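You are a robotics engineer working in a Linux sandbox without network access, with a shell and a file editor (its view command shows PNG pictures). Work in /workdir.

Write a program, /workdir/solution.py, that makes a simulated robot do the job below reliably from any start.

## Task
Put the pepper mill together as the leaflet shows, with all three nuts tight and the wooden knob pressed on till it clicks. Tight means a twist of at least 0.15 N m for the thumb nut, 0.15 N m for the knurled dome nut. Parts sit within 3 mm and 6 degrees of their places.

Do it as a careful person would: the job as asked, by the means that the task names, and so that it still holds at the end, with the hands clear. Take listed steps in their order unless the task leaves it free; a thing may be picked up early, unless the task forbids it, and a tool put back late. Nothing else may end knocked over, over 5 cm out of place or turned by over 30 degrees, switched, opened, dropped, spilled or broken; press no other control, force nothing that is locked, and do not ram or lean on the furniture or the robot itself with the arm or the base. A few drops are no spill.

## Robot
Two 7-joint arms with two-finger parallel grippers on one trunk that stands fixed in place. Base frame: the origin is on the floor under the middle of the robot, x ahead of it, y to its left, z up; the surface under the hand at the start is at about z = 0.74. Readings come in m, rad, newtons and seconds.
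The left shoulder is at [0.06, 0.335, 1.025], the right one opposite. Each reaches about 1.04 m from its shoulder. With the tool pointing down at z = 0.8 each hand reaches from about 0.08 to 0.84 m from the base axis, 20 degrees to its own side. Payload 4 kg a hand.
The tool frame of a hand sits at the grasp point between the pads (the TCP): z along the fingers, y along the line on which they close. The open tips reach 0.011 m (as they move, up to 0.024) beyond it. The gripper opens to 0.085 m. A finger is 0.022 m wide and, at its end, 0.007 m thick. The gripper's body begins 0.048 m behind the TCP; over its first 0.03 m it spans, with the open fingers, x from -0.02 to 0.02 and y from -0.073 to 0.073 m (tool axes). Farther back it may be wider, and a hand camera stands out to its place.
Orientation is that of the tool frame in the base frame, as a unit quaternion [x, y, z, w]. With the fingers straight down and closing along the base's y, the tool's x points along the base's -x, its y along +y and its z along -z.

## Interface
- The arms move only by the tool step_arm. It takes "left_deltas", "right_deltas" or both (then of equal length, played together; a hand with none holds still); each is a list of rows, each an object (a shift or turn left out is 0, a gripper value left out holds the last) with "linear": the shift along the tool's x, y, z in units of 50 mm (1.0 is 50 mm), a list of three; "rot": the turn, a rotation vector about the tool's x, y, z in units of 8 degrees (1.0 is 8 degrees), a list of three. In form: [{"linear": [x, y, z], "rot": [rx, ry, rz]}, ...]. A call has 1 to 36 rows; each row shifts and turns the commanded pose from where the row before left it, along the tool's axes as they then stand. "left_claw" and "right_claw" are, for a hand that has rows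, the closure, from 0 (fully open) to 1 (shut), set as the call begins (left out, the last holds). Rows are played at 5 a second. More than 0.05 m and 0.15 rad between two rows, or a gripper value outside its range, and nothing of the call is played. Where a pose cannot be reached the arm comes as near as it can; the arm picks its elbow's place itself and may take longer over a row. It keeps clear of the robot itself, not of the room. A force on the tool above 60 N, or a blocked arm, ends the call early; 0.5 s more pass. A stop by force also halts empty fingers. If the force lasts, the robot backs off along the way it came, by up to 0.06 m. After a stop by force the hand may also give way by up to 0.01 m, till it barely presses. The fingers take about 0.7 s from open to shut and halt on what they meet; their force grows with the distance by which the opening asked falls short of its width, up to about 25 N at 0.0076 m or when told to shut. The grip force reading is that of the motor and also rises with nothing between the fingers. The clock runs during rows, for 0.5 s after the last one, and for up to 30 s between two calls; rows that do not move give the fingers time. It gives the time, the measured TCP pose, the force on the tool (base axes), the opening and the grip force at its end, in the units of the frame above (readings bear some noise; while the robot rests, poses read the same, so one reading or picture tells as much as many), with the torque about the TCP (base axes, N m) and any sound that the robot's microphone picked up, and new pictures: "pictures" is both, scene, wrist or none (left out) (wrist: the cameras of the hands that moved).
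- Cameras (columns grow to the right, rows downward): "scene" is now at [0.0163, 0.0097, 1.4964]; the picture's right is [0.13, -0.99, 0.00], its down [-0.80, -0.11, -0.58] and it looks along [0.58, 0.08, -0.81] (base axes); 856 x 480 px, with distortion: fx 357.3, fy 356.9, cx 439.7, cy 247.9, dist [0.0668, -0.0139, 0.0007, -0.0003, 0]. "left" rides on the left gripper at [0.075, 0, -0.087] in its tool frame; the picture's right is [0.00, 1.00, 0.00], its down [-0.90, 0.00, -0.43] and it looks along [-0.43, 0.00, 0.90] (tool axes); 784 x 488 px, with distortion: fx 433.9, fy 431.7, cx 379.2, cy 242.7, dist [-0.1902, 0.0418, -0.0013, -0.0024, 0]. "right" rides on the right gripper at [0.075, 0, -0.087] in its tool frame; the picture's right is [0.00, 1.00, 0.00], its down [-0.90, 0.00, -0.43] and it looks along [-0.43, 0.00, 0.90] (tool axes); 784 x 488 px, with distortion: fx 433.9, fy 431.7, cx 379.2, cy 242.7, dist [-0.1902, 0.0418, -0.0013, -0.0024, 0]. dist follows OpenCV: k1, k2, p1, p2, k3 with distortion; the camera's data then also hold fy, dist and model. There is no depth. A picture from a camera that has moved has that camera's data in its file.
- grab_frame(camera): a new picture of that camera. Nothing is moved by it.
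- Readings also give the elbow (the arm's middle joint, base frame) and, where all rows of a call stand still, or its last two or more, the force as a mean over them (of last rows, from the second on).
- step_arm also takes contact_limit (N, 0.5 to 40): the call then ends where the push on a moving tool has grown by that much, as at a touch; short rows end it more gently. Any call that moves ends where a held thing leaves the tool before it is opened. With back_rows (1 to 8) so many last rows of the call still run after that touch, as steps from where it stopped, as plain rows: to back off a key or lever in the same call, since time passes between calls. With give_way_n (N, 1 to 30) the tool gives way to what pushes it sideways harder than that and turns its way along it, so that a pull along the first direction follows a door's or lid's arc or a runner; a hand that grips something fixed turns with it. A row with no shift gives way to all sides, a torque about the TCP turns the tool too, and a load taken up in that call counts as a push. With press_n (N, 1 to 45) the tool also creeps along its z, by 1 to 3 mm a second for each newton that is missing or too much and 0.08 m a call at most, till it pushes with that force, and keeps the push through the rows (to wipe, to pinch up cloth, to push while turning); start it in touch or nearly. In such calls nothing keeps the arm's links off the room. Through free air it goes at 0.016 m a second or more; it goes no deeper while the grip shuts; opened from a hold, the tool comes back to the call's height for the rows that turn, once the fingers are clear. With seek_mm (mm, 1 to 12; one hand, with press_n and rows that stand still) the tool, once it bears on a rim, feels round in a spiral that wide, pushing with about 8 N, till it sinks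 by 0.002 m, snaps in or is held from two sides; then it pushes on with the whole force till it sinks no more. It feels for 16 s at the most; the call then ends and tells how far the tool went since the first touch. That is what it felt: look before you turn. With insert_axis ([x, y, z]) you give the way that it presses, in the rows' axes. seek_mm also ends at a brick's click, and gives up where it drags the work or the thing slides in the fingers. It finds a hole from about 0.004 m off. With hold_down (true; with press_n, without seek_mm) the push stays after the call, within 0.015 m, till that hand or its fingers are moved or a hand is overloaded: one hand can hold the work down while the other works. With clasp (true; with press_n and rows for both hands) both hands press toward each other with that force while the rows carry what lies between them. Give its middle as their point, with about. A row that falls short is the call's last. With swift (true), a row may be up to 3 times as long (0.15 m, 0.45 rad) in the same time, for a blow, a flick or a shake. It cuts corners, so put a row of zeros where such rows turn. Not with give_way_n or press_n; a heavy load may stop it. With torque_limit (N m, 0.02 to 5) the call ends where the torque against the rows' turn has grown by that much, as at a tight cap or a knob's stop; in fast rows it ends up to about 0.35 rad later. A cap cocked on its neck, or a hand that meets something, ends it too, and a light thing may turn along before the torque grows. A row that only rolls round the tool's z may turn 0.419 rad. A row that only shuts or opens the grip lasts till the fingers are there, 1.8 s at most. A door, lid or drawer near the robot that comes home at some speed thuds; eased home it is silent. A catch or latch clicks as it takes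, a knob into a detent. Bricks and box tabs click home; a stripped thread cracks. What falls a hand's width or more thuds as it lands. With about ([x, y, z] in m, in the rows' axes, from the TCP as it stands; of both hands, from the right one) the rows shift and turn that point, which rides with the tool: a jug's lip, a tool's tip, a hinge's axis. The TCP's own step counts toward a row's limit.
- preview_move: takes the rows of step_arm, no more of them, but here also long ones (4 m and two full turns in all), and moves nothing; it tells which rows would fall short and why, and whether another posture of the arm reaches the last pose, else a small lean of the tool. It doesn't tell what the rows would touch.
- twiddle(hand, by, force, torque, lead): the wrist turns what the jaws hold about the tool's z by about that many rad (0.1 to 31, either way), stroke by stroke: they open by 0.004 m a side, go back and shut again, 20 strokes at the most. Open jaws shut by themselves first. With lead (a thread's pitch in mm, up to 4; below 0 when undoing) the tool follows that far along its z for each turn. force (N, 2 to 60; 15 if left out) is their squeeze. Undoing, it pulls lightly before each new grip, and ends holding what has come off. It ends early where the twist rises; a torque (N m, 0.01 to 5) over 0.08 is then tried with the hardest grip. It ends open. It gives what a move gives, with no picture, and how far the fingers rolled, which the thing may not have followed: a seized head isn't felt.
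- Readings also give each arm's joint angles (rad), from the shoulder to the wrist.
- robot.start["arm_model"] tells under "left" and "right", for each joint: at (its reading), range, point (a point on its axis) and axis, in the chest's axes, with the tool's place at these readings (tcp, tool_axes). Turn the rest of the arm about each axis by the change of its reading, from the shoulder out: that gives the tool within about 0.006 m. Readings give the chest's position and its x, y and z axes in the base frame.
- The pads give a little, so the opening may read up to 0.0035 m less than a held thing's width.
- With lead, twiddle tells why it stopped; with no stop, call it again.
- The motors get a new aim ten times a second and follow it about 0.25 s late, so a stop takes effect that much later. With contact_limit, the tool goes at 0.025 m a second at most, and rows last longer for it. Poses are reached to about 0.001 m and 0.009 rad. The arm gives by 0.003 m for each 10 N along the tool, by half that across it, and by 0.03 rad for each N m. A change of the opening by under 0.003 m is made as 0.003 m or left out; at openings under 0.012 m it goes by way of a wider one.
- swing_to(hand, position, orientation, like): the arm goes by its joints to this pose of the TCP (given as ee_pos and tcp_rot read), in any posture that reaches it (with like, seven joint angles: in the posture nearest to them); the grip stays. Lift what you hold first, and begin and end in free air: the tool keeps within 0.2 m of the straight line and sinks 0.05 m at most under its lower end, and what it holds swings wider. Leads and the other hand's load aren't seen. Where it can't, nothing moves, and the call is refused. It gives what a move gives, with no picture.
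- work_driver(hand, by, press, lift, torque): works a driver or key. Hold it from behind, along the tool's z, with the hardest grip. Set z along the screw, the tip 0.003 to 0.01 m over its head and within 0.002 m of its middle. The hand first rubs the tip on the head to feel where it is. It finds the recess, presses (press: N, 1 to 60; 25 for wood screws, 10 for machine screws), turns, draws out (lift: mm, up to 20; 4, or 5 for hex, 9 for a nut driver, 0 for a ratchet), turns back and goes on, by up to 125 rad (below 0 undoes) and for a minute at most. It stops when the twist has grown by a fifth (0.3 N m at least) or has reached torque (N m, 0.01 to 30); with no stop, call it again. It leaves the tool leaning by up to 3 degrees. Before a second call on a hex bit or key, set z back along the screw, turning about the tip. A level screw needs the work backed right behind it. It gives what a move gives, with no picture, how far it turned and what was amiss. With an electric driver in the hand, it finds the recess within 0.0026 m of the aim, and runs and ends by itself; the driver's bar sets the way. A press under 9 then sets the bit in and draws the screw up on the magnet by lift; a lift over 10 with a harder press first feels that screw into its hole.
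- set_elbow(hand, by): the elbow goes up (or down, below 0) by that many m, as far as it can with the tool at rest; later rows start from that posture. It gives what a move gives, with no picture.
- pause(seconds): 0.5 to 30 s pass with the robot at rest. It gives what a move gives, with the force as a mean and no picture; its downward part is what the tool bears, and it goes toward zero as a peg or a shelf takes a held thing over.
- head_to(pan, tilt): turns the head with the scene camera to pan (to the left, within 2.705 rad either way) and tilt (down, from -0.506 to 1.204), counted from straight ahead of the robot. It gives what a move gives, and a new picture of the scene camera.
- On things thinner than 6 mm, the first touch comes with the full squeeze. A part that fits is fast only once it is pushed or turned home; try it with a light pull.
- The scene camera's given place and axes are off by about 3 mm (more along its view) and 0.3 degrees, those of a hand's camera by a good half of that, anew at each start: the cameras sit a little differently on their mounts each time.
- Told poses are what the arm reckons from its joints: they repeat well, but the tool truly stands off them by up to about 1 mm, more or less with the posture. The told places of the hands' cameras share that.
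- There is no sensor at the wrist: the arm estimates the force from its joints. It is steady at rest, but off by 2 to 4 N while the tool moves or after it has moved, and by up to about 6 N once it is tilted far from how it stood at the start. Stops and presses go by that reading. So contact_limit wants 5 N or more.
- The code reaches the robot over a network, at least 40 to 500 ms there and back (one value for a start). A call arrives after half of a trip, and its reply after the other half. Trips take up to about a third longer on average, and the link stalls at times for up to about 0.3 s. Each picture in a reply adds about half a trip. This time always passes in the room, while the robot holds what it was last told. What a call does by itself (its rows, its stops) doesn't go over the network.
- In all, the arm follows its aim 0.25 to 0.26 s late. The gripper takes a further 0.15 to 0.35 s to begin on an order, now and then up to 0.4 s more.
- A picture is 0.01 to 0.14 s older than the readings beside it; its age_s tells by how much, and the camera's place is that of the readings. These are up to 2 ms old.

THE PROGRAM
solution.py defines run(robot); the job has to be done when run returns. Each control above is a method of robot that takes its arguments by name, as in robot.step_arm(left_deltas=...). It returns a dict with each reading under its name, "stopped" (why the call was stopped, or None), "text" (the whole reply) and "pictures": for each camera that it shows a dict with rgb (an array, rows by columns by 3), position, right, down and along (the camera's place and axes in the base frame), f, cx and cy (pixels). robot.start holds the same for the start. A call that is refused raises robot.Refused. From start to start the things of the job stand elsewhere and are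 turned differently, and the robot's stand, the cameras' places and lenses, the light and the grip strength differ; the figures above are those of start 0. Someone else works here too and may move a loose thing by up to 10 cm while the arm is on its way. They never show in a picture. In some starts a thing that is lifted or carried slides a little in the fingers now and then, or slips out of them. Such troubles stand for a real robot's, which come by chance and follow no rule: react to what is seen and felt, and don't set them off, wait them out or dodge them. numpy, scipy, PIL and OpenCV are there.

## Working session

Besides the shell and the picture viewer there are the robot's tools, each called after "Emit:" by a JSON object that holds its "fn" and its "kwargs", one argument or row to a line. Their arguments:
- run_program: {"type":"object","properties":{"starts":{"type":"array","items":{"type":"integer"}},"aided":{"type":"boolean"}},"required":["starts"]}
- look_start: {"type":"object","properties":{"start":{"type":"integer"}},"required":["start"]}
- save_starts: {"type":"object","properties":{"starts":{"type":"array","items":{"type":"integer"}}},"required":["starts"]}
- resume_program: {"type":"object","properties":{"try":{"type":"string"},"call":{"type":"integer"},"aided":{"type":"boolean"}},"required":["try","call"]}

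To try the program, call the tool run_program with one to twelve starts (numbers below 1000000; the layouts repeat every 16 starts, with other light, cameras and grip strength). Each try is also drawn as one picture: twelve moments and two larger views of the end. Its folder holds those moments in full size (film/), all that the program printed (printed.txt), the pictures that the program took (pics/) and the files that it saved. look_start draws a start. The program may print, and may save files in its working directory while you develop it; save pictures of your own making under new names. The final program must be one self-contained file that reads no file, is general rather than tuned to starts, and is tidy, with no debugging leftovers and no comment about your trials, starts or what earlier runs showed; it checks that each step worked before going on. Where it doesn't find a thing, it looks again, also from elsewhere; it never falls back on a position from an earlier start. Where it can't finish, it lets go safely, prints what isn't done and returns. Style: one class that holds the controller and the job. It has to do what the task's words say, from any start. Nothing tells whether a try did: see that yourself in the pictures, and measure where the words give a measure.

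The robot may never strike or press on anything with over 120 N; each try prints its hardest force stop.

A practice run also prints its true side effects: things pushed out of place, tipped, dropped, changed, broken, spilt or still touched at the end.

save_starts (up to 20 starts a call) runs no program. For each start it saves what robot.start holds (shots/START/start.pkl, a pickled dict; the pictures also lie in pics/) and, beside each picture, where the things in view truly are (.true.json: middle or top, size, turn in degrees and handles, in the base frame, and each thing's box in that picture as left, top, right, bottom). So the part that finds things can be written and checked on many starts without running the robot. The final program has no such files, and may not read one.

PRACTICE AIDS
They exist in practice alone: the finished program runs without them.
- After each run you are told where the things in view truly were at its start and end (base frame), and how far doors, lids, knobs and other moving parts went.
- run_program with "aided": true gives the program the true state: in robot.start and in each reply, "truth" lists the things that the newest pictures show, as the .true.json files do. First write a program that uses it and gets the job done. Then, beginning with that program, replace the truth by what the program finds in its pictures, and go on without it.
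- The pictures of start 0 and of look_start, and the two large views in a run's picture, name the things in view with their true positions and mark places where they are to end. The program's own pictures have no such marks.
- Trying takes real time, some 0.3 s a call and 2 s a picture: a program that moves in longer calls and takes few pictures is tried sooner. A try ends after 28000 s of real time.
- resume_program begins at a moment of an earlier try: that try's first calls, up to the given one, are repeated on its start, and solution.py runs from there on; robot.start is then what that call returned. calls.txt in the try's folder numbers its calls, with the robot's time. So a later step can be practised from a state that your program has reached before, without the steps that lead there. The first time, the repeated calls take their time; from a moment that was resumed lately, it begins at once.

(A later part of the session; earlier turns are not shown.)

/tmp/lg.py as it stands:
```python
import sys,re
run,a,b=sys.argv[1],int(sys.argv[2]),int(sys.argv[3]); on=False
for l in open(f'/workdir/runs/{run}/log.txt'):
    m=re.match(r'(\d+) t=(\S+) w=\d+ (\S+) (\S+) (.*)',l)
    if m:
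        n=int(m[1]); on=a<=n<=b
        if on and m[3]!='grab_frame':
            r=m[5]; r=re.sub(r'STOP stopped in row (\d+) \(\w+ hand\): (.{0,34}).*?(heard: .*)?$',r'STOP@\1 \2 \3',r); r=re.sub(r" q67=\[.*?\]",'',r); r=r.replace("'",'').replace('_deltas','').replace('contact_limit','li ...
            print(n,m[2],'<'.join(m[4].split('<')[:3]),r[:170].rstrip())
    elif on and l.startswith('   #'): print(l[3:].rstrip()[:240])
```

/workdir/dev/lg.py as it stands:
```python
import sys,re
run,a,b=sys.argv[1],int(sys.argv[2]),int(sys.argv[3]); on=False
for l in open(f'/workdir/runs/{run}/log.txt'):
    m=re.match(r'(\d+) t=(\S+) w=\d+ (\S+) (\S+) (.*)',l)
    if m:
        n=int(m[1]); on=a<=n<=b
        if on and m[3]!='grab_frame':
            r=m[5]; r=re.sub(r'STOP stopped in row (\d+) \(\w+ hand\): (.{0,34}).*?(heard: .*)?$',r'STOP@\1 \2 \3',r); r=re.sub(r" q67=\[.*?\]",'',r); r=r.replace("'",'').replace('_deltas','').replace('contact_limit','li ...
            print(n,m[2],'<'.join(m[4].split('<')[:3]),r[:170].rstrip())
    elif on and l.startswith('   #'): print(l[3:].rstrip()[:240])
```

View /workdir/runs/017_start38/film.png

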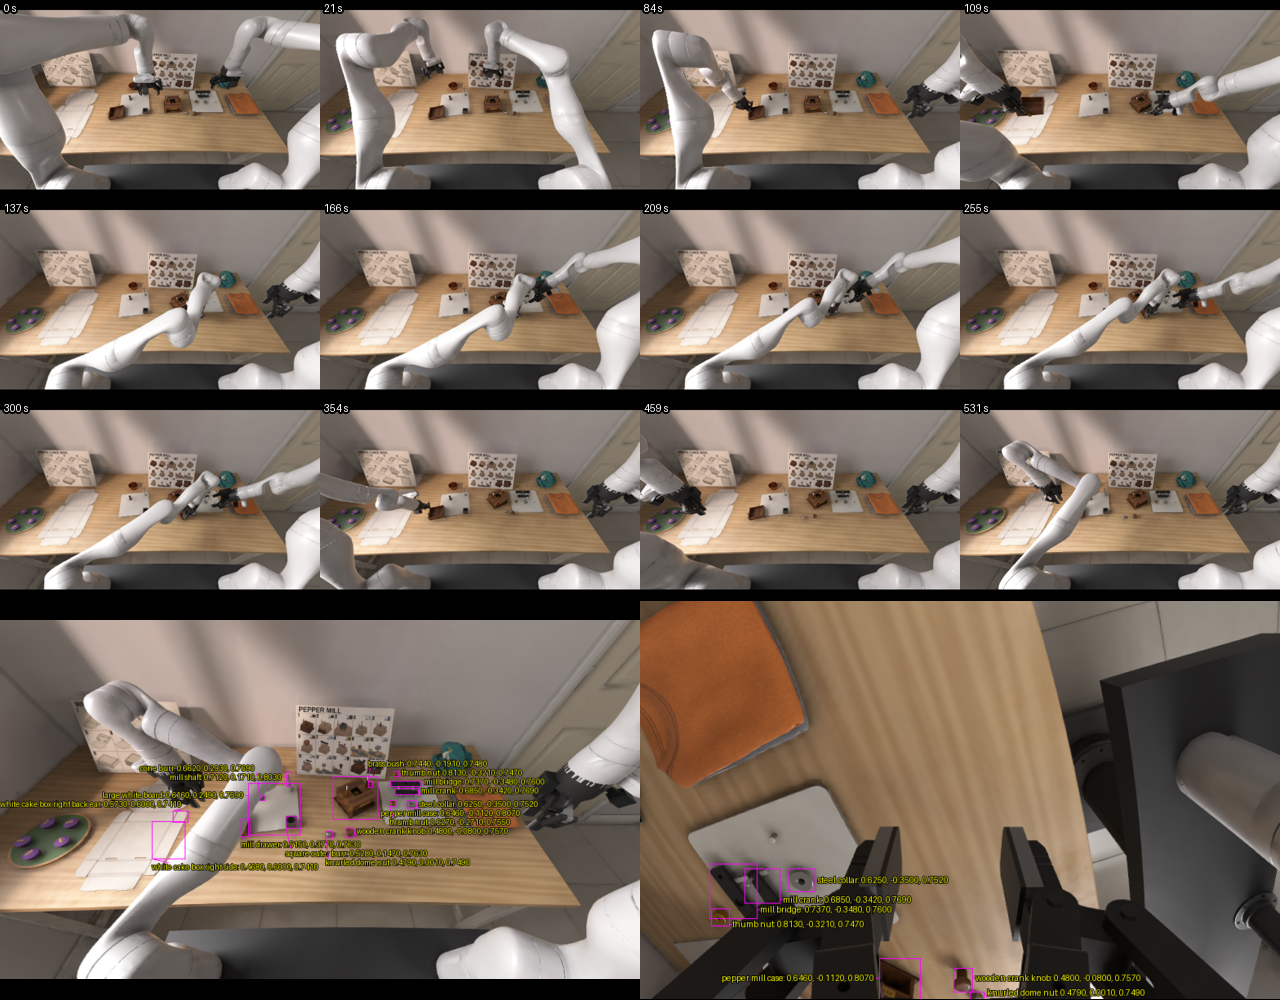

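```bash
cd /workdir && python3 dev/lg.py 017_start38 150 215 | grep "^#" | cut -c1-230; echo ======; python3 dev/lg.py 017_start45 100 310 | grep -v "^[0-9]* [0-9.]* \(travel\|steer\|let_go\|set_fing\)" | cut -c1-230
```

```text
# gauge drawer case 0.69 d[-0.1 -0.   0.9] 0.0 | HELD 0.64 [ -34.2 -176.4   15.9] lean[ 0.8 -9.9] y-0.8 d[ 0.  -0.8 -0.2]
# TROUBLE drawer the drawer did not go in
# CHECKPOINT trouble 151 cpu 170
# TROUBLE drawer an arm fell short of its goal
# CHECKPOINT trouble 155 cpu 170
# TROUBLE drawer an arm fell short of its goal
# CHECKPOINT trouble 158 cpu 170
# match knob 0.08 [ 504.6 -235.   760.7] T7 y-0 | 0.41 [ 513.2 -225.5  753.5] T75 y45 | 0.09 [ 532.4 -217.1  759.1] T96 y0 |
# plan knob right 3.18 [ 520.  -217.7  775.3] lean 15 yaw -133 grip [18.5  0.  32.5] goal [470.7 -64.  776.5] lean 60 yaw 120
# sight knob [ 0.2 -0.1  0.7] 0.39 0.76 0.74
# sight knob [-0.4 -0.  -0.1] 0.73 0.70
# gripped knob 29.60 [-19.3  -0.   32.5] [-18.9   0.   32.3]
# match dome 0.04 [ 521.9 -173.5  748.8] T0 y22 | 0.34 [ 535.4 -174.1  749.9] T0 y24 | 0.34 [ 535.2 -174.4  750.6] T0 y19 |
# plan dome right 0.36 [ 535.2 -174.4  765.4] lean 0 yaw -161 grip [ 0.   0.  24.3] goal [480.    0.  768.3] lean 0 yaw 120
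# sight dome [-0.1 -0.   0.1] 0.51 0.29 0.33
# sight dome [-0.4  0.2 -0.5] 0.34 0.43
# gripped dome 23.10 [-0.5 -0.  24.6] [-0.   0.  24.3]
# match drawer 0.39 [514.  379.5 762.7] T7 y-170 | 0.31 [512.2 380.4 757.9] T4 y-170 | 0.06 [501.3 439.3 755.6] T2 y-169 |
# plan drawer left 2.46 [529.7 430.8 781.1] lean 17 yaw 9 grip [-24.   -1.2  40.8] goal [ 475.6 -185.2  791.8] lean 10 yaw 121
# TROUBLE drawer an arm fell short of its goal
# CHECKPOINT trouble 209 cpu 200
======
# gauge outer burr case 0.70 d[ 0.3 -0.  -0.4] -0.0 | outer burr 0.82 [-0.2  0.6 57.8] lean[0.7 0.2] y0.0
# CHECKPOINT shaft 103 cpu 145
# match shaft 0.70 [657.9 258.6 800.4] T0 y-87 | 0.33 [657.7 258.6 793.7] T0 y0 | 0.13 [710.9 229.6 793.9] T0 y-0 |
# plan shaft left 0.07 [657.8 258.5 832.6] lean 0 yaw -87 grip [ 0.   0.  86.5] goal [537.1 -31.3 876.1] lean 0 yaw -104
# sight shaft [-0.5 -0.1  0.2] 0.49 0.54 0.47
# sight shaft [ 0.1 -0.4  0.4] 0.52 0.68
# gripped shaft 10.10 [ 0.1  0.  86. ] [-0.   0.  86.5]
115 249.7 take<fetch<assemble {left: 5} l:[657.6, 257.9, 873.2] F[2.7, 0.2, -1.0] g10.1/34.4
# TROUBLE shaft stopped in row 13 (left hand): the held thing left the tool; the commanded pose is now the measured one
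# CHECKPOINT trouble 116 cpu 149
117 254.7 notice_loss<recover<persist {seconds: 1}
# match shaft 0.06 [575.4  60.5 793.9] T0 y-99 | 0.08 [579.6  71.3 746. ] T87 y-121 | 0.04 [597.1  83.9 752.2] T93 y44 |
# match shaft 0.18 [575.4  59.1 793.6] T2 y-99 | 0.07 [584.3  80.3 743.9] T91 y64 | 0.11 [576.1  58.4 793.7] T99 y62 |
# survey nut 0.81 [ 482.1 -215.3  756.2] T0 y-0
# survey knob 0.78 [ 561.6 -380.   766.3] T0 y0
# survey nut 0.76 [ 483.4 -357.7  755.1] T0 y0
# survey bridge 0.71 [ 687.  -298.3  758.4] T0 y90
# survey bush 0.67 [ 374.9 -418.2  748.8] T0 y-0
# survey crank 0.67 [ 635.1 -294.   767.4] T0 y-90
# survey cone 0.64 [596.1 226.9 767.3] T0 y0
# survey collar 0.60 [ 574.6 -299.4  753.5] T0 y-0
# survey hopper 0.50 [378.6 189.1 757.7] T0 y-0
# survey dome 0.36 [ 757.8 -314.7  752. ] T13 y24
# survey shaft 0.32 [ 711.9 -321.4  742.7] T86 y91
# match shaft 0.49 [ 711.9 -322.6  738.7] T92 y-90 | 0.29 [ 711.7 -305.9  742.1] T88 y90 | 0.13 [ 617.8 -313.7  743.8] T95 y-89 |
# plan shaft None 20.00
# plan shaft None 20.00
# plan shaft None 20.00
# match bridge 0.71 [ 687.6 -297.7  758.2] T0 y90 | 0.64 [ 687.6 -297.7  758.1] T0 y90 | 0.49 [ 684.5 -302.6  748.1] T12 y91 |
# plan bridge right 1.68 [ 687.6 -296.2  779. ] lean 15 yaw -90 grip [-1.6  0.  24.8] goal [ 360.8 -238.6  768.8] lean 15 yaw -120
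# sight bridge [-0.3 -0.1 -0.4] 0.50 0.76 0.73
# sight bridge [-0.3  0.4  1.5] 0.87 0.78
# gripped bridge 24.10 [ 5.4  0.  23.1] [ 4.9  0.  24.3]
162 389.4 take<relay<make_room {right: 5} r:[687.6, -297.6, 819.1] F[0.1, -0.7, -2.0] g24.1/35.2
# match shaft 0.19 [ 711.7 -321.7  746.5] T89 y89 | 0.09 [ 747.8 -265.2  801.9] T0 y0 | 0.13 [ 711.6 -320.7  746. ] T89 y90 |
# match shaft 0.27 [ 711.3 -322.9  744.9] T88 y90 | 0.17 [ 711.1 -272.3  743.2] T86 y90 | 0.18 [ 710.8 -323.6  744.7] T89 y90 |
# match shaft 0.28 [ 711.6 -324.5  739. ] T92 y-91 | 0.16 [ 648.5 -287.2  745.5] T93 y89 | 0.18 [ 711.6 -325.8  738.7] T92 y-91 |
# plan shaft None 20.00
# plan shaft None 20.00
# plan shaft None 20.00
# match dome 0.18 [ 760.2 -314.6  749.6] T10 y21 | 0.39 [ 763.5 -316.   746.8] T0 y19 | 0.39 [ 763.5 -316.   746.7] T0 y19 |
# plan dome right 1.45 [ 762.  -316.5  767.3] lean 15 yaw -161 grip [ 1.6  0.  27.3] goal [ 400.  -318.4  771.3] lean 15 yaw 90
# sight dome [ 0.2  0.2 -1. ] 0.52 0.34 0.43
# sight dome [-0.2  0.8  0.9] 0.70 0.66
# gripped dome 23.10 [-5.5  0.  25.4] [-5.6  0.  26.8]
192 481.8 take<relay<make_room {right: 5} r:[762.9, -315.9, 806.6] F[-0.8, -1.4, -0.8] g23.1/34.7
# match shaft 0.19 [ 711.8 -322.8  746.8] T90 y-91 | 0.12 [ 715.4 -323.7  752.4] T92 y-90 | 0.13 [ 711.8 -321.5  746.9] T90 y-90 |
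# match shaft 0.26 [ 710.6 -324.8  745.7] T93 y-91 | 0.18 [ 622.5 -365.7  741.5] T90 y-90 | 0.18 [ 710.5 -323.6  746.3] T90 y91 |
# match shaft 0.20 [ 711.8 -323.5  746.8] T90 y-89 | 0.11 [ 691.8 -372.4  743.5] T91 y-100 | 0.14 [ 711.8 -322.7  746.3] T89 y90 |
# match shaft 0.27 [ 710.3 -325.3  746.8] T92 y-90 | 0.20 [ 620.9 -241.7  794.4] T0 y-0 | 0.19 [ 710.1 -323.9  747.5] T90 y91 |
# survey knob 0.80 [ 561.5 -379.9  766.5] T0 y0
# survey nut 0.77 [ 483.7 -357.7  755.7] T0 y0
# survey bridge 0.75 [ 359.6 -240.3  745.4] T0 y60
# survey nut 0.71 [ 482.1 -215.2  756.3] T0 y-0
# survey crank 0.65 [ 634.7 -293.6  768. ] T0 y-90
# survey cone 0.65 [596.  226.9 768. ] T0 y0
# survey bush 0.63 [ 375.1 -418.   749.5] T0 y-0
# survey collar 0.62 [ 574.6 -300.5  751.8] T0 y-0
# survey hopper 0.51 [378.5 189.1 758.9] T0 y0
# survey dome 0.42 [ 400.5 -317.9  750. ] T0 y-1
# survey shaft 0.27 [ 520.7 -482.7  745.6] T87 y180
# match shaft 0.34 [ 519.4 -483.7  740.3] T87 y179 | 0.30 [ 509.  -487.8  752.7] T82 y6 | 0.24 [ 519.1 -483.9  739.8] T87 y-180 |
# plan shaft right 5.37 [ 495.7 -484.1  770.6] lean 3 yaw -179 grip [-22.1   0.   79.1] goal [531.6 -52.7 868.6] lean 90 yaw 76
# sight shaft [ 0.5 -0.6 -0.6] 0.27 0.25 0.30
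# TROUBLE shaft the fingers met something on their way to the shaft
# CHECKPOINT trouble 242 cpu 341
243 633.0 notice_loss<recover<persist {seconds: 1}
# match shaft 0.15 [ 521.3 -484.   747.9] T81 y-179 | 0.18 [ 597.5 -415.8  743.4] T93 y176 | 0.26 [ 598.4 -413.7  736.9] T92 y180 |
# match shaft 0.29 [ 597.  -414.2  744.9] T91 y-180 | 0.24 [ 564.6 -481.4  755.3] T94 y179 | 0.22 [ 596.5 -414.5  744.4] T92 y1 |
# plan shaft None 20.00
# plan shaft None 20.00
# plan shaft None 20.00
# match knob 0.46 [ 562.5 -379.2  764.4] T0 y-0 | 0.42 [ 562.5 -379.2  764.5] T0 y0 | 0.03 [ 642.5 -479.5  757.2] T4 y-0 |
# plan knob right 0.22 [ 562.5 -379.2  788.5] lean 0 yaw 45 grip [ 0.   0.  41.1] goal [ 400.  -120.   785.1] lean 0 yaw 90
# sight knob [ 1.  -0.8 -0.1] 0.39 0.76 0.53
# sight knob [-0.3 -0.8 -0.2] 0.84 0.01
# TROUBLE shaft the knob is no longer where it was
# CHECKPOINT trouble 262 cpu 355
263 683.9 notice_loss<recover<persist {seconds: 1}
# match shaft 0.24 [ 595.5 -413.8  745.4] T90 y-26 | 0.17 [ 537.5 -478.8  750.5] T89 y0 | 0.16 [ 593.5 -413.8  745.3] T90 y180 |
# match shaft 0.26 [ 596.  -413.8  744.8] T90 y-4 | 0.29 [ 665.  -329.   740.1] T89 y-179 | 0.31 [ 664.8 -328.6  739.7] T90 y180 |
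# match shaft 0.27 [ 666.1 -328.3  746. ] T91 y-1 | 0.12 [ 648.9 -252.   744.1] T90 y171 | 0.12 [ 665.3 -254.   743.3] T85 y170 |
# plan shaft None 20.00
# plan shaft None 20.00
# plan shaft None 20.00
# match crank 0.75 [ 635.1 -292.8  765.4] T0 y-90 | 0.69 [ 635.1 -292.8  765.5] T0 y-90 | 0.44 [ 634.8 -285.9  765.3] T0 y-90 |
# plan crank right 5.71 [ 635.  -246.9  776.4] lean 30 yaw -90 grip [-8.4  0.  24. ] goal [383.  320.2 768. ] lean 30 yaw 120
# sight crank [0.2 0.1 0.4] 0.72 0.65 0.43
# sight crank [-0.1 -0.1  2.3] 0.78 0.54
# gripped crank 22.00 [ 4.5  0.  24.3] [ 4.7  0.  25. ]
289 752.7 take<relay<make_room {right: 5} r:[636.0, -246.8, 818.8] F[-1.4, -0.8, -0.7] g22.0/34.8
# match shaft 0.34 [ 666.6 -328.9  749. ] T90 y-175 | 0.17 [ 714.8 -279.9  750.6] T90 y85 | 0.16 [ 715.9 -316.3  741.7] T92 y-91 |
# plan shaft None 20.00
# TROUBLE shaft there is no room to set the shaft down
# CHECKPOINT trouble 299 cpu 383
300 786.6 notice_loss<recover<persist {seconds: 1}
# match shaft 0.41 [ 666.9 -329.4  750.8] T89 y-180 | 0.15 [ 715.  -364.2  742.7] T102 y-91 | 0.04 [ 691.  -455.   792.3] T1 y-0 |
# plan shaft None 20.00
# TROUBLE shaft there is no room to set the shaft down
# CHECKPOINT trouble 306 cpu 388
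307 807.8 notice_loss<recover<persist {seconds: 1}
```

View /workdir/runs/017_start45/film.png

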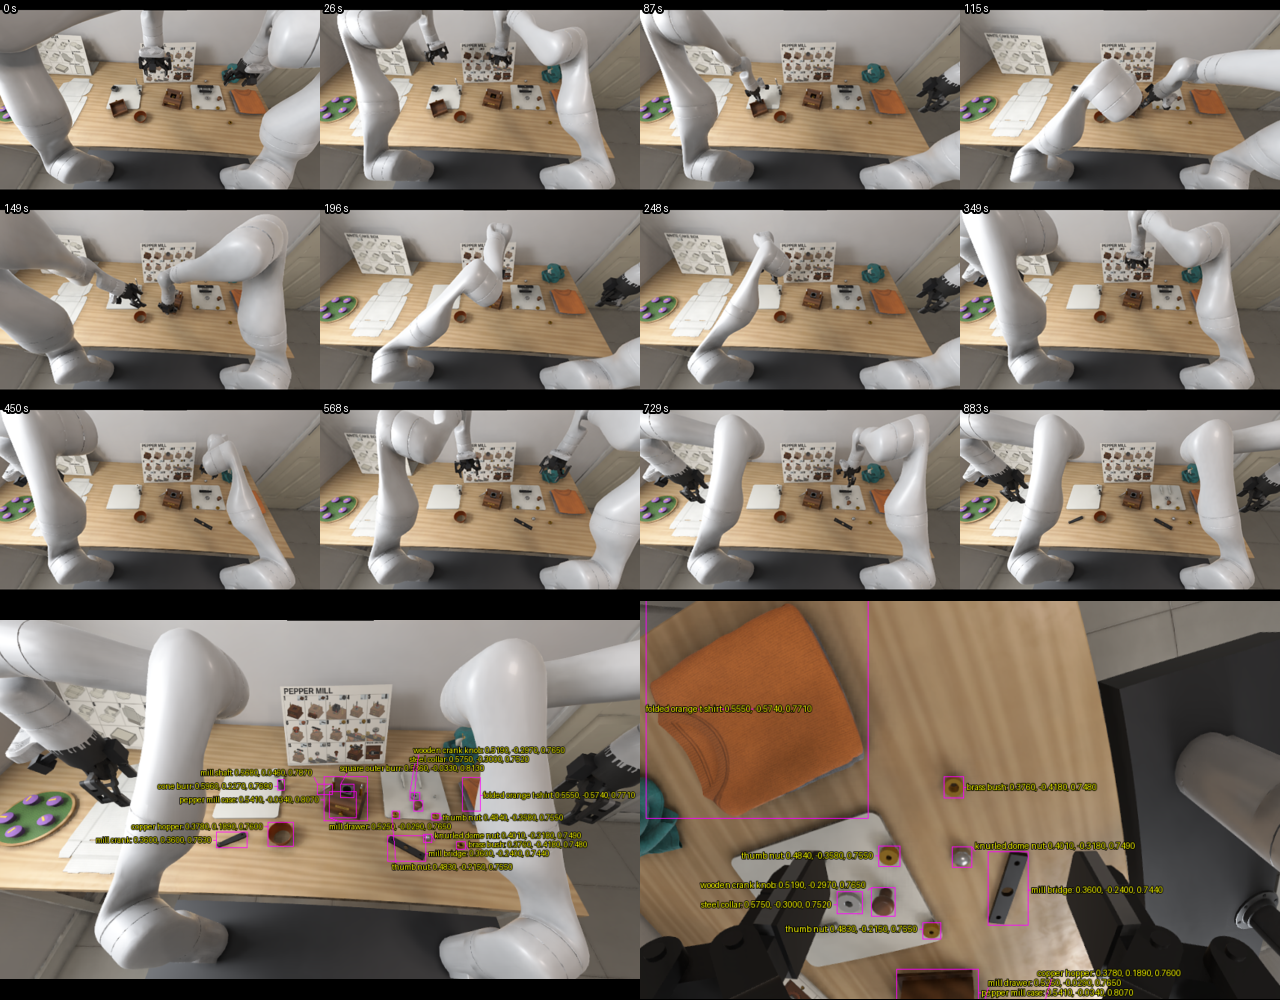

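```bash
cd /workdir && grep -H "TROUBLE.*\(left the tool\|slipped\)" runs/01*/printed.txt | cut -c6-120; echo; python3 dev/lg.py 017_start63 190 262 | grep -v "^[0-9]* [0-9.]* \(let_go\|set_fing\)" | cut -c1-210
```

```text
012_start12/printed.txt:305 TROUBLE hopper stopped in row 6 (left hand): the held thing left the tool; the commande
012_start14/printed.txt:158 TROUBLE shaft stopped in row 12 (left hand): the held thing left the tool; the commande
012_start5/printed.txt:94 TROUBLE outer burr stopped in row 4 (left hand): the held thing left the tool; the comman
012_start5/printed.txt:273 TROUBLE hopper stopped in row 17 (left hand): the held thing left the tool; the commande
012_start8/printed.txt:72 TROUBLE drawer stopped in row 6 (left hand): the held thing left the tool; the commanded 
014_start15/printed.txt:512 TROUBLE right thumb nut stopped in row 10 (left hand): the held thing left the tool; th
014_start5/printed.txt:274 TROUBLE left thumb nut the nut slipped out of the fingers
014_start5/printed.txt:333 TROUBLE right thumb nut stopped in row 8 (right hand): the held thing left the tool; the
016_start33/printed.txt:34 TROUBLE drawer stopped in row 8 (left hand): the held thing left the tool; the commanded
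016_start37/printed.txt:210 TROUBLE hopper stopped in row 13 (left hand): the held thing left the tool; the command
016_start41/printed.txt:145 TROUBLE cone burr stopped in row 10 (left hand): the held thing left the tool; the comm
016_start41/printed.txt:266 TROUBLE left thumb nut the nut slipped out of the fingers
016_start46/printed.txt:266 TROUBLE left thumb nut the nut slipped out of the fingers
017_start39/printed.txt:558 TROUBLE dome nut stopped in row 12 (right hand): the held thing left the tool; the comm
017_start45/printed.txt:116 TROUBLE shaft stopped in row 13 (left hand): the held thing left the tool; the commande
017_start58/printed.txt:32 TROUBLE drawer stopped in row 14 (left hand): the held thing left the tool; the commande
017_start58/printed.txt:265 TROUBLE left thumb nut the nut slipped out of the fingers
017_start58/printed.txt:333 TROUBLE right thumb nut the nut slipped out of the fingers
017_start62/printed.txt:125 TROUBLE shaft the shaft slipped out of the fingers
017_start63/printed.txt:204 TROUBLE shaft the shaft slipped out of the fingers

190 417.3 steer<lower<pass_ledge {left: 2, lim: 6.0} l:[581.5, 66.2, 920.2] F[1.0, 0.0, -0.5] g5.6/37.1
# gauge shaft case 0.74 d[ 0.2 -0.1 -0.2] -0.0 | HELD 0.68 [-0.4 -0.2 70.9] lean[ 0.  -0.1] y-0.1 d[-0.3 -0.  -0. ]
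193 421.1 steer<lower<pass_ledge {left: 1, lim: 6.0} l:[581.4, 66.6, 917.4] F[-0.4, 1.0, 0.8] g5.6/37.1
194 422.2 steer<lower<pass_ledge {left: 1, lim: 6.0} l:[581.5, 66.4, 915.1] F[0.1, 0.2, 1.0] g5.6/37.1
195 424.5 steer<lower<pass_ledge {left: 7, lim: 6.0} l:[582.5, 66.1, 914.8] F[1.0, 0.5, 2.8] g5.6/36.8 STOP@7 the force on the tool changed by a
# ledge shaft 64.00 try 3 [-0.7  1.  65.5] [0. 0.]
196 425.9 steer<lower<pass_ledge {left: 2, lim: 6.0} l:[581.8, 65.2, 919.6] F[0.6, 1.4, -1.5] g5.6/36.8
197 426.9 steer<lower<pass_ledge {left: 1, lim: 6.0} l:[582.1, 65.2, 917.9] F[1.4, 1.8, 0.1] g5.6/36.1
198 427.9 steer<lower<pass_ledge {left: 1, lim: 6.0} l:[582.5, 65.0, 915.2] F[0.1, 0.0, 1.1] g5.6/37.5
199 429.9 steer<lower<pass_ledge {left: 7, lim: 6.0} l:[583.2, 64.7, 914.6] F[1.3, 0.3, 3.0] g5.6/37.1 STOP@6 the force on the tool changed by a
# ledge shaft 64.00 try 4 [ 0.7  1.5 65.3] [0. 0.]
200 431.2 steer<lower<pass_ledge {left: 2, lim: 6.0} l:[581.0, 66.3, 919.6] F[2.0, -0.6, -1.0] g5.6/37.5
201 432.3 steer<lower<pass_ledge {left: 1, lim: 6.0} l:[581.1, 66.4, 918.2] F[2.2, 0.4, 1.0] g5.2/36.7
202 433.3 steer<lower<pass_ledge {left: 1, lim: 6.0} l:[580.4, 65.3, 915.5] F[2.6, 1.5, 1.2] g5.6/36.8
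203 435.1 steer<lower<pass_ledge {left: 7, lim: 6.0} l:[581.2, 65.5, 914.7] F[1.4, 0.1, 2.3] g5.2/37.2 STOP@5 the force on the tool changed by a
204 438.8 fit<assemble<persist {left: 14} l:[580.2, 65.1, 998.9] F[1.0, -0.5, -1.6] g5.2/37.2
# TROUBLE shaft the shaft slipped out of the fingers
# CHECKPOINT trouble 204 cpu 179
205 440.7 notice_loss<recover<persist {seconds: 1}
206 443.3 steer<clear_hands<recover {right: 9, lim: 15} r:[631.3, -18.2, 975.5] F[1.7, -0.1, 0.6] g85.1/0.2
207 447.9 travel<park<clear_hands {left: 18, right: 18} l:[350.9, 500.3, 1040.0] F[0.4, -0.4, -0.4] g5.2/37.1 r:[349.8, -500.2, 1040.2] F[1.2, 2.5, 2.2] g85.1/0.1
208 453.3 travel<study<inspect {left: 17, left_claw: 0.0} l:[595.1, 92.0, 913.9] F[0.5, 0.2, -0.1] g85.1/0.0  heard: thud
210 458.3 travel<study<inspect {left: 17, left_claw: 0.0} l:[602.6, 48.7, 914.3] F[1.9, 2.3, 2.2] g85.1/0.1
# match shaft 0.07 [579.6  66.1 795.6] T0 y-93 | 0.09 [702.6 151.5 802.2] T0 y-0 | 0.05 [682.3 -38.  794.9] T0 y0 |
212 465.1 travel<study<inspect {left: 17, left_claw: 0.0} l:[625.2, 145.1, 1028.9] F[0.8, 0.4, -0.1] g85.1/0.0
214 471.9 travel<study<inspect {left: 26, left_claw: 0.0} l:[534.8, -10.1, 1028.6] F[-0.1, 2.0, 2.4] g85.1/0.1
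# match shaft 0.05 [581.3  64.3 795.6] T0 y-93 | 0.05 [585.3 145.4 752.8] T91 y175 | 0.05 [585.3 145.4 752.8] T91 y175 |
216 482.1 travel<overview<survey {left: 36, left_claw: 0.0, right: 36, right_claw: 0.0} l:[353.5, 213.4, 1000.5] F[0.6, 0.1, -0.1] g85.1/0.0 r:[354.8, -295.7, 999.7] F[-0.1, 1.3, 1.1] g85.1/0.1
217 483.1 travel<overview<survey {left: 1, left_claw: 0.0, right: 1, right_claw: 0.0} l:[353.5, 213.4, 1000.5] F[0.6, 0.2, -0.2] g85.1/0.0 r:[354.8, -295.8, 999.9] F[0.0, 1.3, 1.0] g85.1/0.0
220 487.5 travel<overview<survey {left: 11, left_claw: 0.0, right: 11, right_claw: 0.0} l:[360.5, 445.0, 1000.2] F[1.2, 0.4, 0.4] g85.1/0.1 r:[352.7, -64.3, 1000.2] F[0.0, 1.2, 2.4] g85.1/0.0
223 491.4 travel<overview<survey {left: 9, left_claw: 0.0, right: 9, right_claw: 0.0} l:[535.1, 418.4, 995.7] F[0.8, 0.9, 1.0] g85.1/0.2 r:[517.3, -56.8, 995.5] F[-0.8, 1.8, 0.5] g85.1/0.0
226 495.7 travel<overview<survey {left: 10, left_claw: 0.0, right: 10, right_claw: 0.0} l:[520.7, 197.1, 995.9] F[1.2, 1.4, 0.2] g85.1/0.1 r:[524.1, -276.7, 996.0] F[0.1, 2.2, 2.4] g85.1/0.1
229 499.6 travel<overview<survey {left: 8, left_claw: 0.0, right: 8, right_claw: 0.0} l:[647.4, 168.8, 976.4] F[1.5, 0.6, 0.3] g85.1/0.0 r:[654.0, -243.2, 975.9] F[1.0, 1.6, 2.0] g85.1/0.1
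232 504.1 travel<overview<survey {left: 10, left_claw: 0.0, right: 10, right_claw: 0.0} l:[670.1, 377.7, 976.9] F[1.4, -0.1, 1.5] g85.1/0.0 r:[639.5, -37.4, 975.9] F[0.1, 1.2, 1.9] g85.1/0.1
# survey nut 0.82 [ 708.5 -156.7  754.8] T0 y-0
# survey bridge 0.80 [ 737.3 -247.9  758.7] T0 y90
# survey knob 0.78 [ 795.1 -246.8  758.1] T0 y-0
# survey bush 0.75 [ 612.  -191.8  755.7] T0 y-0
# survey crank 0.68 [ 685.4 -242.5  767.7] T0 y-90
# survey collar 0.67 [ 624.8 -249.6  751.6] T0 y0
# survey nut 0.66 [579.2 -69.1 746.5] T2 y-127
# survey hopper 0.58 [895.4 376.7 758.6] T0 y0
# survey cone 0.51 [717.4 205.2 758.7] T0 y0
# survey dome 0.45 [ 707.8 -208.4  764.8] T93 y-58
# survey shaft 0.30 [ 568.5 -431.2  746.4] T88 y-180
235 542.9 travel<park<study {left: 34} l:[351.0, 499.7, 1040.1] F[1.8, 0.7, 0.7] g85.1/0.0
236 546.6 travel<study<inspect {right: 14, right_claw: 0.0} r:[553.4, -406.4, 866.3] F[-0.1, 4.3, 1.4] g85.1/0.1
238 551.6 travel<study<inspect {right: 17, right_claw: 0.0} r:[595.7, -421.3, 865.9] F[0.6, 1.9, 0.9] g85.1/0.0
# match shaft 0.34 [ 569.2 -433.6  739.3] T86 y-180 | 0.26 [ 560.7 -439.5  745. ] T91 y-174 | 0.24 [ 569.6 -434.6  737.1] T87 y-180 |
# plan shaft None 20.00
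# plan shaft None 20.00
# plan shaft None 20.00
# TROUBLE shaft no grip on the shaft is within reach
# CHECKPOINT trouble 239 cpu 259
240 565.5 notice_loss<recover<persist {seconds: 1}
241 568.0 steer<clear_hands<recover {right: 8, lim: 15} r:[595.9, -421.1, 905.8] F[-0.2, 1.5, 2.2] g85.1/0.1
242 572.8 travel<park<clear_hands {right: 20} r:[349.2, -500.5, 1039.7] F[0.5, 2.7, 1.9] g85.1/0.0
243 576.1 travel<study<inspect {right: 11, right_claw: 0.0} r:[574.2, -461.8, 868.6] F[0.8, 3.0, 1.9] g85.1/0.0
245 581.1 travel<study<inspect {right: 17, right_claw: 0.0} r:[596.4, -423.5, 869.2] F[0.5, 1.8, 0.5] g85.1/0.0
# match shaft 0.17 [ 570.4 -434.3  749.9] T85 y-180 | 0.22 [ 655.2 -384.8  802.3] T0 y-0 | 0.22 [ 655.9 -385.1  802.5] T0 y0 |
247 587.4 travel<study<inspect {right: 8, right_claw: 0.0} r:[652.8, -403.3, 983.9] F[-1.4, 0.6, 1.3] g85.1/0.0
249 592.4 travel<study<inspect {right: 17, right_claw: 0.0} r:[584.8, -521.8, 983.2] F[-0.8, 1.7, 1.8] g85.1/0.1
# match shaft 0.23 [ 569.1 -435.8  751.4] T84 y-180 | 0.26 [ 664.  -372.4  742.6] T90 y179 | 0.26 [ 664.  -372.4  742.5] T90 y179 |
251 598.9 travel<study<inspect {right: 9, right_claw: 0.0} r:[678.4, -397.2, 864.7] F[-1.3, 2.5, 1.1] g85.1/0.1
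253 603.9 travel<study<inspect {right: 17, right_claw: 0.0} r:[685.5, -354.5, 864.3] F[-0.6, 0.9, 0.8] g85.1/0.0
# match shaft 0.28 [ 663.4 -373.   744.6] T90 y-1 | 0.28 [ 763.8 -295.2  740.1] T78 y91 | 0.19 [ 661.7 -373.1  744.6] T90 y-1 |
# plan shaft None 20.00
# plan shaft None 20.00
# plan shaft None 20.00
# TROUBLE shaft no grip on the shaft is within reach
# CHECKPOINT trouble 254 cpu 276
255 615.4 notice_loss<recover<persist {seconds: 1}
256 617.8 steer<clear_hands<recover {right: 8, lim: 15} r:[686.4, -353.8, 904.4] F[-0.4, 1.3, 0.4] g85.1/0.1
257 623.2 travel<park<clear_hands {right: 22} r:[349.9, -501.0, 1040.3] F[0.8, 1.3, 0.7] g85.1/0.0
258 627.2 travel<study<inspect {right: 14, right_claw: 0.0} r:[668.5, -401.7, 864.1] F[-0.6, 2.7, 0.7] g85.1/0.1
260 632.1 travel<study<inspect {right: 17, right_claw: 0.0} r:[690.1, -363.7, 864.7] F[-0.7, 0.7, 1.2] g85.1/0.1
# match shaft 0.32 [ 661.1 -373.   743.5] T90 y-179 | 0.19 [ 668.7 -372.9  743.4] T90 y-1 | 0.22 [ 661.  -373.   743.4] T90 y179 |
# plan shaft None 20.00
# plan shaft None 20.00
# plan shaft None 20.00
# TROUBLE shaft no grip on the shaft is within reach
# CHECKPOINT trouble 261 cpu 283
262 641.0 notice_loss<recover<persist {seconds: 1}
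```

```bash
cd /workdir && cat src/d_search.py
```

```text
# ---------------------------------------------------------------- finding things

CELL, STOREY = 2.5, 4.0
WIDE = (8, 6, 4, 2.5, 1.5, 1.5)
FROM_ABOVE = SimpleNamespace(T=shift(z=3000) @ turn(X * 180), focal=np.ones(2), centre=np.full(2, 10.0),
                             size=np.full(2, 21), dist=np.zeros(5), screens=[])


def ranked(entries):
    """(merit, ...) tuples, the highest merit first."""
    return sorted(entries, key=lambda entry: -entry[0])


def best(entries):
    return ranked(entries)[0]


def table_tones(view):
    """The colours of the picture where it shows the height of the table top, sorted from grey to yellow."""
    points = np.c_[grid((350, 600), 12) + (600, 50), np.full(59 * 101, TABLE)]
    points = points[in_sight(view, points)]
    if len(points) < 20:
        return view.tone[::8, ::8].reshape(-1, 4)
    tones = sample(view.tone, project(view, points)[None] / 2)[0]
    return tones[tones[:, 1].argsort()]


def balance(view, tint):
    """Makes the view's colours relative to the table top, whose hue in this camera is the tint."""
    tones = table_tones(view)
    whiteness = np.clip((tint[1] - tones[:, 1]) / 0.25, 0, 1)
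    view.tone = view.tone - np.float32([*tint, np.percentile(tones[:, 2] - 0.32 * whiteness, 60), 0])


def likeness(tones, kind):
    """How well each tone suits a kind of thing; bare metal may also mirror the table, and the dome glints."""
    def near(name):
        mean, spread = np.float32(PAINTS[name])
        return np.exp(-0.5 * (((tones[..., :3] - mean) / spread) ** 2).sum(-1))

    colour = near(PAINT_OF[kind])
    if PAINT_OF[kind] in ("iron", "steel"):
        colour = np.maximum(colour, 0.6 * near("mirrored table"))
    if kind == "dome":
        return colour * np.clip(tones[..., 3] / 0.4, 0.3, 1) ** 2
    return 0.3 + 0.7 * colour if kind == "drawer" else colour


def facing(view, s, T, screens=(), most=120):
    """Points of the shape's skin that face the camera and show in the view."""
    eye = carry(inverse(T), view.T[:3, 3])
    skin = s.skin[(unit(eye - s.skin[:, 0]) * s.skin[:, 1]).sum(1) > 0.45]
    skin = skin[np.linspace(0, len(skin) - 1, min(len(skin), most)).astype(int)]
    points = carry(T, skin[:, 0] + 0.4 * skin[:, 1])
    return points[in_sight(view, points, [(s, T), *screens])]


def paint(views, kind, s, T, screens=()):
    """How well the colours where the shape would show agree with those of a kind."""
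    matches = []
    for view in views:
        points = facing(view, s, T, screens)
        if len(points):
            matches.append(likeness(sample(view.tone, project(view, points)[None] / 2)[0], kind))
    return float(np.concatenate(matches).mean()) if matches else 0.0


def merit(views, kind, T, screens=()):
    """How sure it is that a thing of this kind lies at T."""
    s = SHAPES[kind]
    score = support(views, s, T, screens) * min(1.0, 1.5 * paint(views, kind, s, T, screens)) ** 0.7
    if kind == "drawer":
        score *= 0.6 + 0.4 * min(1.0, 2.5 * paint(views, "nut", block(-4, 4, -18.2, -12, 13, 23.2), T, [(s, T)]))
    return score * (0.75 if kind == "dome" and T[2, 2] < -0.9 else 1)  # it seldom balances on its cap


@lru_cache(maxsize=None)
def stances(kind):
    """The ways a thing may rest on level ground: its pose, and its outline and skin as seen from above.

    The outline is given in cells, heights and directions, the skin in cells and heights.
    """
    s, found = SHAPES[kind], []
    for tilt in TILTS.get(kind, ANY_TILT):
        T = turn(Y * tilt) @ pose(-s.middle)
        points = carry(T, s.skin[:, 0])
        T = moved(T, -Z * points[:, 2].min())
        index, weights = outline(FROM_ABOVE, s, T)
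        weights *= carry(T, s.edges[index, 0])[:, 2] < 140
        even = (np.arange(48) + 0.5) / 48
        edges = s.edges[index[np.searchsorted(np.cumsum(weights), even * weights.sum())]]
        skin = facing(FROM_ABOVE, s, T, most=400)
        skin = skin[skin[:, 2] < 140]
        skin = skin[(even[1::3] * len(skin)).astype(int)]
        first, span = YAWS.get(kind, (0, 360 if tilt % 180 else PERIOD.get(kind, 0)))
        count = max(1, round(np.radians(span) * np.hypot(*points.T[:2]).max() / (2 * CELL)))
        for yaw in first + np.arange(count) * span / count:
            R = turn(Z * yaw)
            runs = edges[:, 1] @ (R @ T)[:3, :3].T
            ways = np.round(np.arctan2(runs[:, 1], runs[:, 0]) * 8 / np.pi) % 8
            scale = (CELL, CELL, STOREY)
            found.append(SimpleNamespace(T=R @ T, group=(tilt, yaw // 90 if kind in PERIOD else 0),
                                         skin=np.round(carry(R, skin) / scale).astype(int),
                                         edges=np.round(np.c_[carry(R @ T, edges[:, 0]) / scale, ways]).astype(int)))
    return found


def level_edges(view, distance):
    """For each pixel: how clear a level edge of each bearing shows, and how much the pixel counts."""
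    maps = edge_maps(view, int(np.clip(round(2.0 * view.focal[0] / distance), 2, 5)))
    columns, rows = view.size // 8
    pixels = np.stack(np.meshgrid(np.arange(columns), np.arange(rows)), -1).reshape(-1, 2) * 8.0 + 3.5
    points = on_level(view, pixels, TABLE + 10)
    here, size = project(view, points), tuple(view.size)
    turned = []
    for a in np.arange(8) * 22.5:
        along = project(view, points + heading(a)) - here
        ways = np.round(np.arctan2(along[:, 1], along[:, 0]) * 8 / np.pi + 4).astype(int) % 8
        ways = cv2.resize(ways.astype(np.uint8).reshape(rows, columns), size, interpolation=cv2.INTER_NEAREST)
        turned.append(np.take_along_axis(maps, ways[None], 0)[0])
    rays = view.T[:3, 3] - points
    worth = in_sight(view, points) * unit(rays)[:, 2] ** 2 * view.focal[0] / np.linalg.norm(rays, axis=1)
    worth = cv2.erode(np.float32(worth).reshape(rows, columns), np.ones((3, 3)))
    return np.stack(turned[:4], -1), np.stack(turned[4:], -1), worth


def evidence(views, centre, spans):
    """A grid of cells round the centre, and a function that tells for one storey above the table
    what the views agree on there: edges of each bearing, and the colour."""
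    xs, ys = (c + np.arange(-round(span / CELL), round(span / CELL) + 1) * CELL for c, span in zip(centre, spans))
    sources = [(view, *level_edges(view, view.T[2, 3] - TABLE)) for view in views]

    @lru_cache(maxsize=None)
    def storey(k):
        points = np.stack(np.broadcast_arrays(xs[:, None], ys, TABLE + STOREY * k), -1).astype(np.float32)
        edges, tones = (np.zeros((len(xs), len(ys), depth), np.float32) for depth in (8, 4))
        total = np.full((len(xs), len(ys), 1), 1e-3, np.float32)
        for view, first, second, worth in sources:
            pixels = project(view, points)
            inside = ((pixels > 0) & (pixels < view.size - 1)).all(-1)
            weight = (sample(worth, (pixels - 3.5) / 8) * inside)[..., None]
            edges += weight * np.concatenate([sample(first, pixels), sample(second, pixels)], -1)
            tones += weight * sample(view.tone, pixels / 2)
            total += weight
        return np.moveaxis(edges / (total + 0.15), -1, 0).astype(np.uint8, order="C"), np.float16(tones / total)

    return SimpleNamespace(xs=xs, ys=ys, storey=storey, views=views)


def added(layers, shifts):
    """The sum of maps, each read at an offset in cells."""
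    total = np.zeros(layers[0].shape, np.uint16)
    rows, columns = total.shape
    for layer, (i, j) in zip(layers, shifts):
        if abs(i) < rows and abs(j) < columns:
            total[max(0, -i):rows - max(0, i), max(0, -j):columns - max(0, j)] += \
                layer[max(0, i):rows + min(0, i), max(0, j):columns + min(0, j)]
    return total


def proposals(field, kind, keep):
    """Likely poses of a thing in the field, place by place; every other place is the best for it to stand upright."""
    colour = lru_cache(maxsize=None)(lambda k: (255 * likeness(field.storey(k)[1], kind)).astype(np.uint8))
    groups = {}
    for floor in FLOORS.get(kind, (TABLE, BOARD)):
        base = round((floor - TABLE) / STOREY)
        for stance in stances(kind):
            edges = added([field.storey(base + k)[0][way] for _, _, k, way in stance.edges], stance.edges[:, :2])
            skin = added([colour(base + k) for k in stance.skin[:, 2]], stance.skin[:, :2])
            score = edges * np.sqrt(skin, dtype=np.float32)
            top, which, poses = groups.setdefault(stance.group, (0 * score, np.zeros(score.shape, np.int16), []))
            which[score > top] = len(poses)
            np.maximum(top, score, out=top)
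            poses.append(moved(stance.T, Z * floor))
    rankings = np.array([np.max([top for (tilt, _), (top, _, _) in groups.items() if tilt <= most], 0)
                         for most in (0, 180)])
    reach = max(6, int(np.ptp(SHAPES[kind].skin[:, 0, :2], axis=0).min() * 0.6 / CELL))
    for ranking, favour in list(zip(rankings, (2.0, 1.15))) * 12:
        i, j = np.unravel_index(ranking.argmax(), ranking.shape)
        rankings[:, max(0, i - reach):i + reach + 1, max(0, j - reach):j + reach + 1] = 0
        near, choices = (slice(max(0, i - 4), i + 5), slice(max(0, j - 4), j + 5)), []
        for (tilt, _), (top, which, poses) in groups.items():
            a, b = np.unravel_index(top[near].argmax(), top[near].shape)
            spot = (field.xs[near[0]][a], field.ys[near[1]][b], 0)
            choices.append((top[near][a, b] * (1 if tilt else favour), moved(poses[which[near][a, b]], spot)))
        yield [T for _, T in ranked(choices)[:keep]]


def settled(views, kind, T, screens=()):
    """The pose near T that fits the views best, and its merit."""
    s = SHAPES[kind]
    sharpness = [len(facing(view, s, T, screens, 30)) * view.focal[0] / norm(view.T[:3, 3] - T[:3, 3])
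                 for view in views]
    views = [views[k] for k in np.argsort(sharpness)[::-1][:4] if sharpness[k] > 0.2 * max(sharpness)]
    spin = 8 if kind in PERIOD or kind == "dome" else 0.01
    trials = []
    for start in [T, T @ turn(Z * 22.5)] if kind == "dome" else [T]:
        if abs(T[2, 2]) > 0.999:
            P = refine(views, s, start, (5, 5, 2, 0.05, 0.05, spin), WIDE, screens)
            trials.append((merit(views, kind, P, screens), P))
        if kind not in YAWS and kind != "board":
            P = refine(views, s, start, (5, 5, 4, 12, 12, spin), WIDE, screens)
            trials.append((0.9 * merit(views, kind, P, screens), P))
    return best(trials)


def tumbled(views, kind, T):
    """Of all the ways in which a round thing may lie at T's place, the one that fits best, with its merit."""
    middle = SHAPES[kind].middle
    starts = [pose(carry(T, middle)) @ turn(Z * yaw) @ turn(Y * tilt) @ pose(-middle)
              for tilt in TILTS.get(kind, ANY_TILT) for yaw in range(0, 360 if tilt % 180 else 1, 30)]
    return best(settled(views, kind, P) for P in starts)


def search(field, kind, places, keep, taken=()):
    """Where a thing of this kind may lie, apart from the (kind, pose) pairs that are taken.

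    Returns (merit, pose) pairs, the best first.
    """
    likely = (poses for poses in proposals(field, kind, keep) if vacant(kind, poses[0], taken, 0.3))
    found = [best(settled(field.views, kind, T) for T in poses) for poses in islice(likely, places)]
    return ranked(entry for entry in found if vacant(kind, entry[1], taken))


def upright_shaft(views, T):
    """The shaft where it stands in its holder near T: its merit and pose."""
    s, offsets = SHAPES["shaft"], grid((16, 16, 0), 1.0)
    T = moved(T, offsets[sweep(views, joined(s, SHAPES["holder"]), T, offsets, 2).argmax()])
    for view in views:
        view.responses.clear()  # to spare memory
    screens = [(SHAPES["holder"], T)]
    T = refine(views, s, T, (2, 2, 1, 1.5, 1.5, 0.01), (3, 2, 1.5), screens)
    return merit(views, "shaft", T, screens), T


def overlap(first, A, second, B):
    """The greater share of either thing that lies within the other's bounds."""
    if {first, second} in ({"rib", "bridge"}, {"rib", "crank"}, {"holder", "shaft"}):
        return 0.0
    ways = ((SHAPES[first], SHAPES[second], inverse(B) @ A), (SHAPES[second], SHAPES[first], inverse(A) @ B))
    return max((abs(carry(T, s.skin[::7, 0]) - t.middle) < np.ptp(t.skin[:, 0], axis=0) / 2 + 1).all(1).mean()
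               for s, t, T in ways)


def vacant(kind, T, taken, share=0.12):
    """Whether a thing of this kind can lie at T beside the (kind, pose) pairs that are taken."""
    return all(overlap(kind, T, *other) <= share for other in taken)


def clutter(field, known):
    """Points over the large coloured things in the field that are none of the known ones."""
    strange = np.uint8(abs(field.storey(6)[1][..., 0]) > 0.25)
    count, labels = cv2.connectedComponents(cv2.morphologyEx(strange, cv2.MORPH_OPEN, np.ones((15, 15))))
    found = [np.zeros((0, 3))]
    for label in range(1, count):
        i, j = np.nonzero(labels == label)
        points = np.c_[field.xs[i], field.ys[j], np.full(len(i), TABLE + 50)]
        if all(norm(points.mean(0)[:2] - carry(T, SHAPES[kind].middle)[:2]) > 60 for kind, T in known):
            found.append(points)
    return np.concatenate(found)


# ---------------------------------------------------------------- gauging the mill

# How things may have moved: the likely spread of their shift and turn, the shifts and turns
# to try, and the toll for each mm or degree of them.
FREEDOMS = {
    "case": ((2, 2, 1.5, 0.25, 0.25, 1.5), grid((16, 16, 2), 2), [Z * a for a in range(-9, 10, 3)], 0.004),
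    "glimpse": ((1.5, 1.5, 1, 0.2, 0.2, 0.5), grid((4.5, 4.5, 0), 1.5), [0 * Z], 0.01),
    "taken": ((1.5, 1, 1.5, 1.5, 3, 1.5), grid((12, 4.5, 24), 1.5) + 9 * Z, [Y * a for a in range(-16, 17, 4)], 0.003),
    "held": ((1, 0.7, 1, 1, 1.5, 1), grid((9, 3, 12), 1.5), [Y * a for a in range(-12, 13, 4)], 0.008),
    "resting": ((1.5, 1.5, 1.5, 1.5, 1.5, 1.5), grid((6, 6, 9), 1.5), [0 * Z], 0.006),
    "drawer": ((1.5, 2, 1.5, 3, 0.7, 1.5), grid((3, 12, 9), 1.5), [X * a for a in range(-8, 9, 4)], 0.002),
    "shaft": ((0.3, 0.3, 0.5, 1.2, 1.2, 0.05), [0 * Z], grid((5, 5, 0), 1.6), 0.01),
    "bushed": ((0.15, 0.15, 0.5, 0.3, 0.3, 0.05), [0 * Z], [0 * Z], 0.01),
    "crank": ((0.8, 0.8, 0.8, 1.5, 3, 3), [0 * Z], grid((0, 9, 21), 3), 0.003),
}
FAITH = 0.5
CAMERA_SPREAD = (1.5, 1.5, 1.5, 0.3, 0.3, 0.3)


def apart(A, B, F):
    """How far two poses differ, in mm at the frame F and in degrees together."""
    change = inverse(F) @ A @ inverse(B) @ F
    return norm(change[:3, 3]) + norm(turn_vector(change))


def regained(views, s, T, F, freedom, screens):
    """The fit that the views bear out best, less a toll for how far it lies from T."""
    spread, offsets, turns, toll = FREEDOMS[freedom]
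    offsets, trials = offsets @ F[:3, :3].T, []
    for vector in turns:
        P = about(F, turn(vector)) @ T
        scores = sweep(views, s, P, offsets, 2, screens, 150) - toll * (np.linalg.norm(offsets, axis=1) + norm(vector))
        for _ in range(min(2, len(offsets))):
            trials.append((scores.max(), moved(P, offsets[scores.argmax()])))
            scores[np.linalg.norm(offsets - offsets[scores.argmax()], axis=1) < 2.5] = -1
    starts = [T, *(P for _, P in ranked(trials)[:3])]
    fits = [refine(views, s, P, spread, (4, 3, 2, 1.5), screens, F, FAITH) for P in starts]
    return max(fits, key=lambda P: support(views, s, P, screens) - toll * apart(P, T, F))


def gauged(own, watcher, things, fresh):
    """Fits the mill and the parts on and over it to two views; returns their poses and supports.

    Each thing is a shape, its pose, a frame relative to that pose, and its freedom in that frame.
    The mill comes first, and all but what is held ride on it. The working hand's own camera sets
    the frame; the watcher's may be a little off, the more so when it is fresh at its place.
    """
    views, (shapes, poses, frames, freedoms) = [own, watcher], map(list, zip(*things))
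    rides = [freedom not in ("taken", "held") for freedom in freedoms]

    def others(k):
        return [(s, T) for j, (s, T) in enumerate(zip(shapes, poses)) if j != k]

    def change_of(k, seen_by, freedom):
        return regained(seen_by, shapes[k], poses[k], poses[k] @ frames[k], freedom, others(k)) @ inverse(poses[k])

    def move_mill(change):
        poses[:] = [change @ T if riding else T for riding, T in zip(rides, poses)]

    def layout(x):
        moves = [nudge(T @ F, x[6 + 6 * k:]) for k, (T, F) in enumerate(zip(poses, frames))]
        moves = [moves[0] @ move if k and rides[k] else move for k, move in enumerate(moves)]
        cameras = [own.T, nudge(poses[0] @ shift(z=110), x) @ watcher.T]
        return [(s, move @ T) for s, move, T in zip(shapes, moves, poses)], cameras

    change = change_of(0, [watcher], "case")
    if fresh and apart(change, np.eye(4), poses[0] @ frames[0]) < 7:
        watcher.T = inverse(change) @ watcher.T
    else:
        move_mill(change)
    change = change_of(0, [own], "glimpse")
    watcher.T = change @ watcher.T
    move_mill(change)
    for k in range(1, len(things)):
        poses[k] = change_of(k, views, freedoms[k]) @ poses[k]
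    spread = np.concatenate([CAMERA_SPREAD, *(FREEDOMS[freedom][0] for freedom in freedoms)])
    fits, (_, watcher.T) = layout(adjust(views, layout, spread, (3, 2, 1.5), faith=FAITH))
    poses[:] = [T for _, T in fits]
    return poses, [support(views, s, T, others(k)) for k, (s, T) in enumerate(fits)]
```

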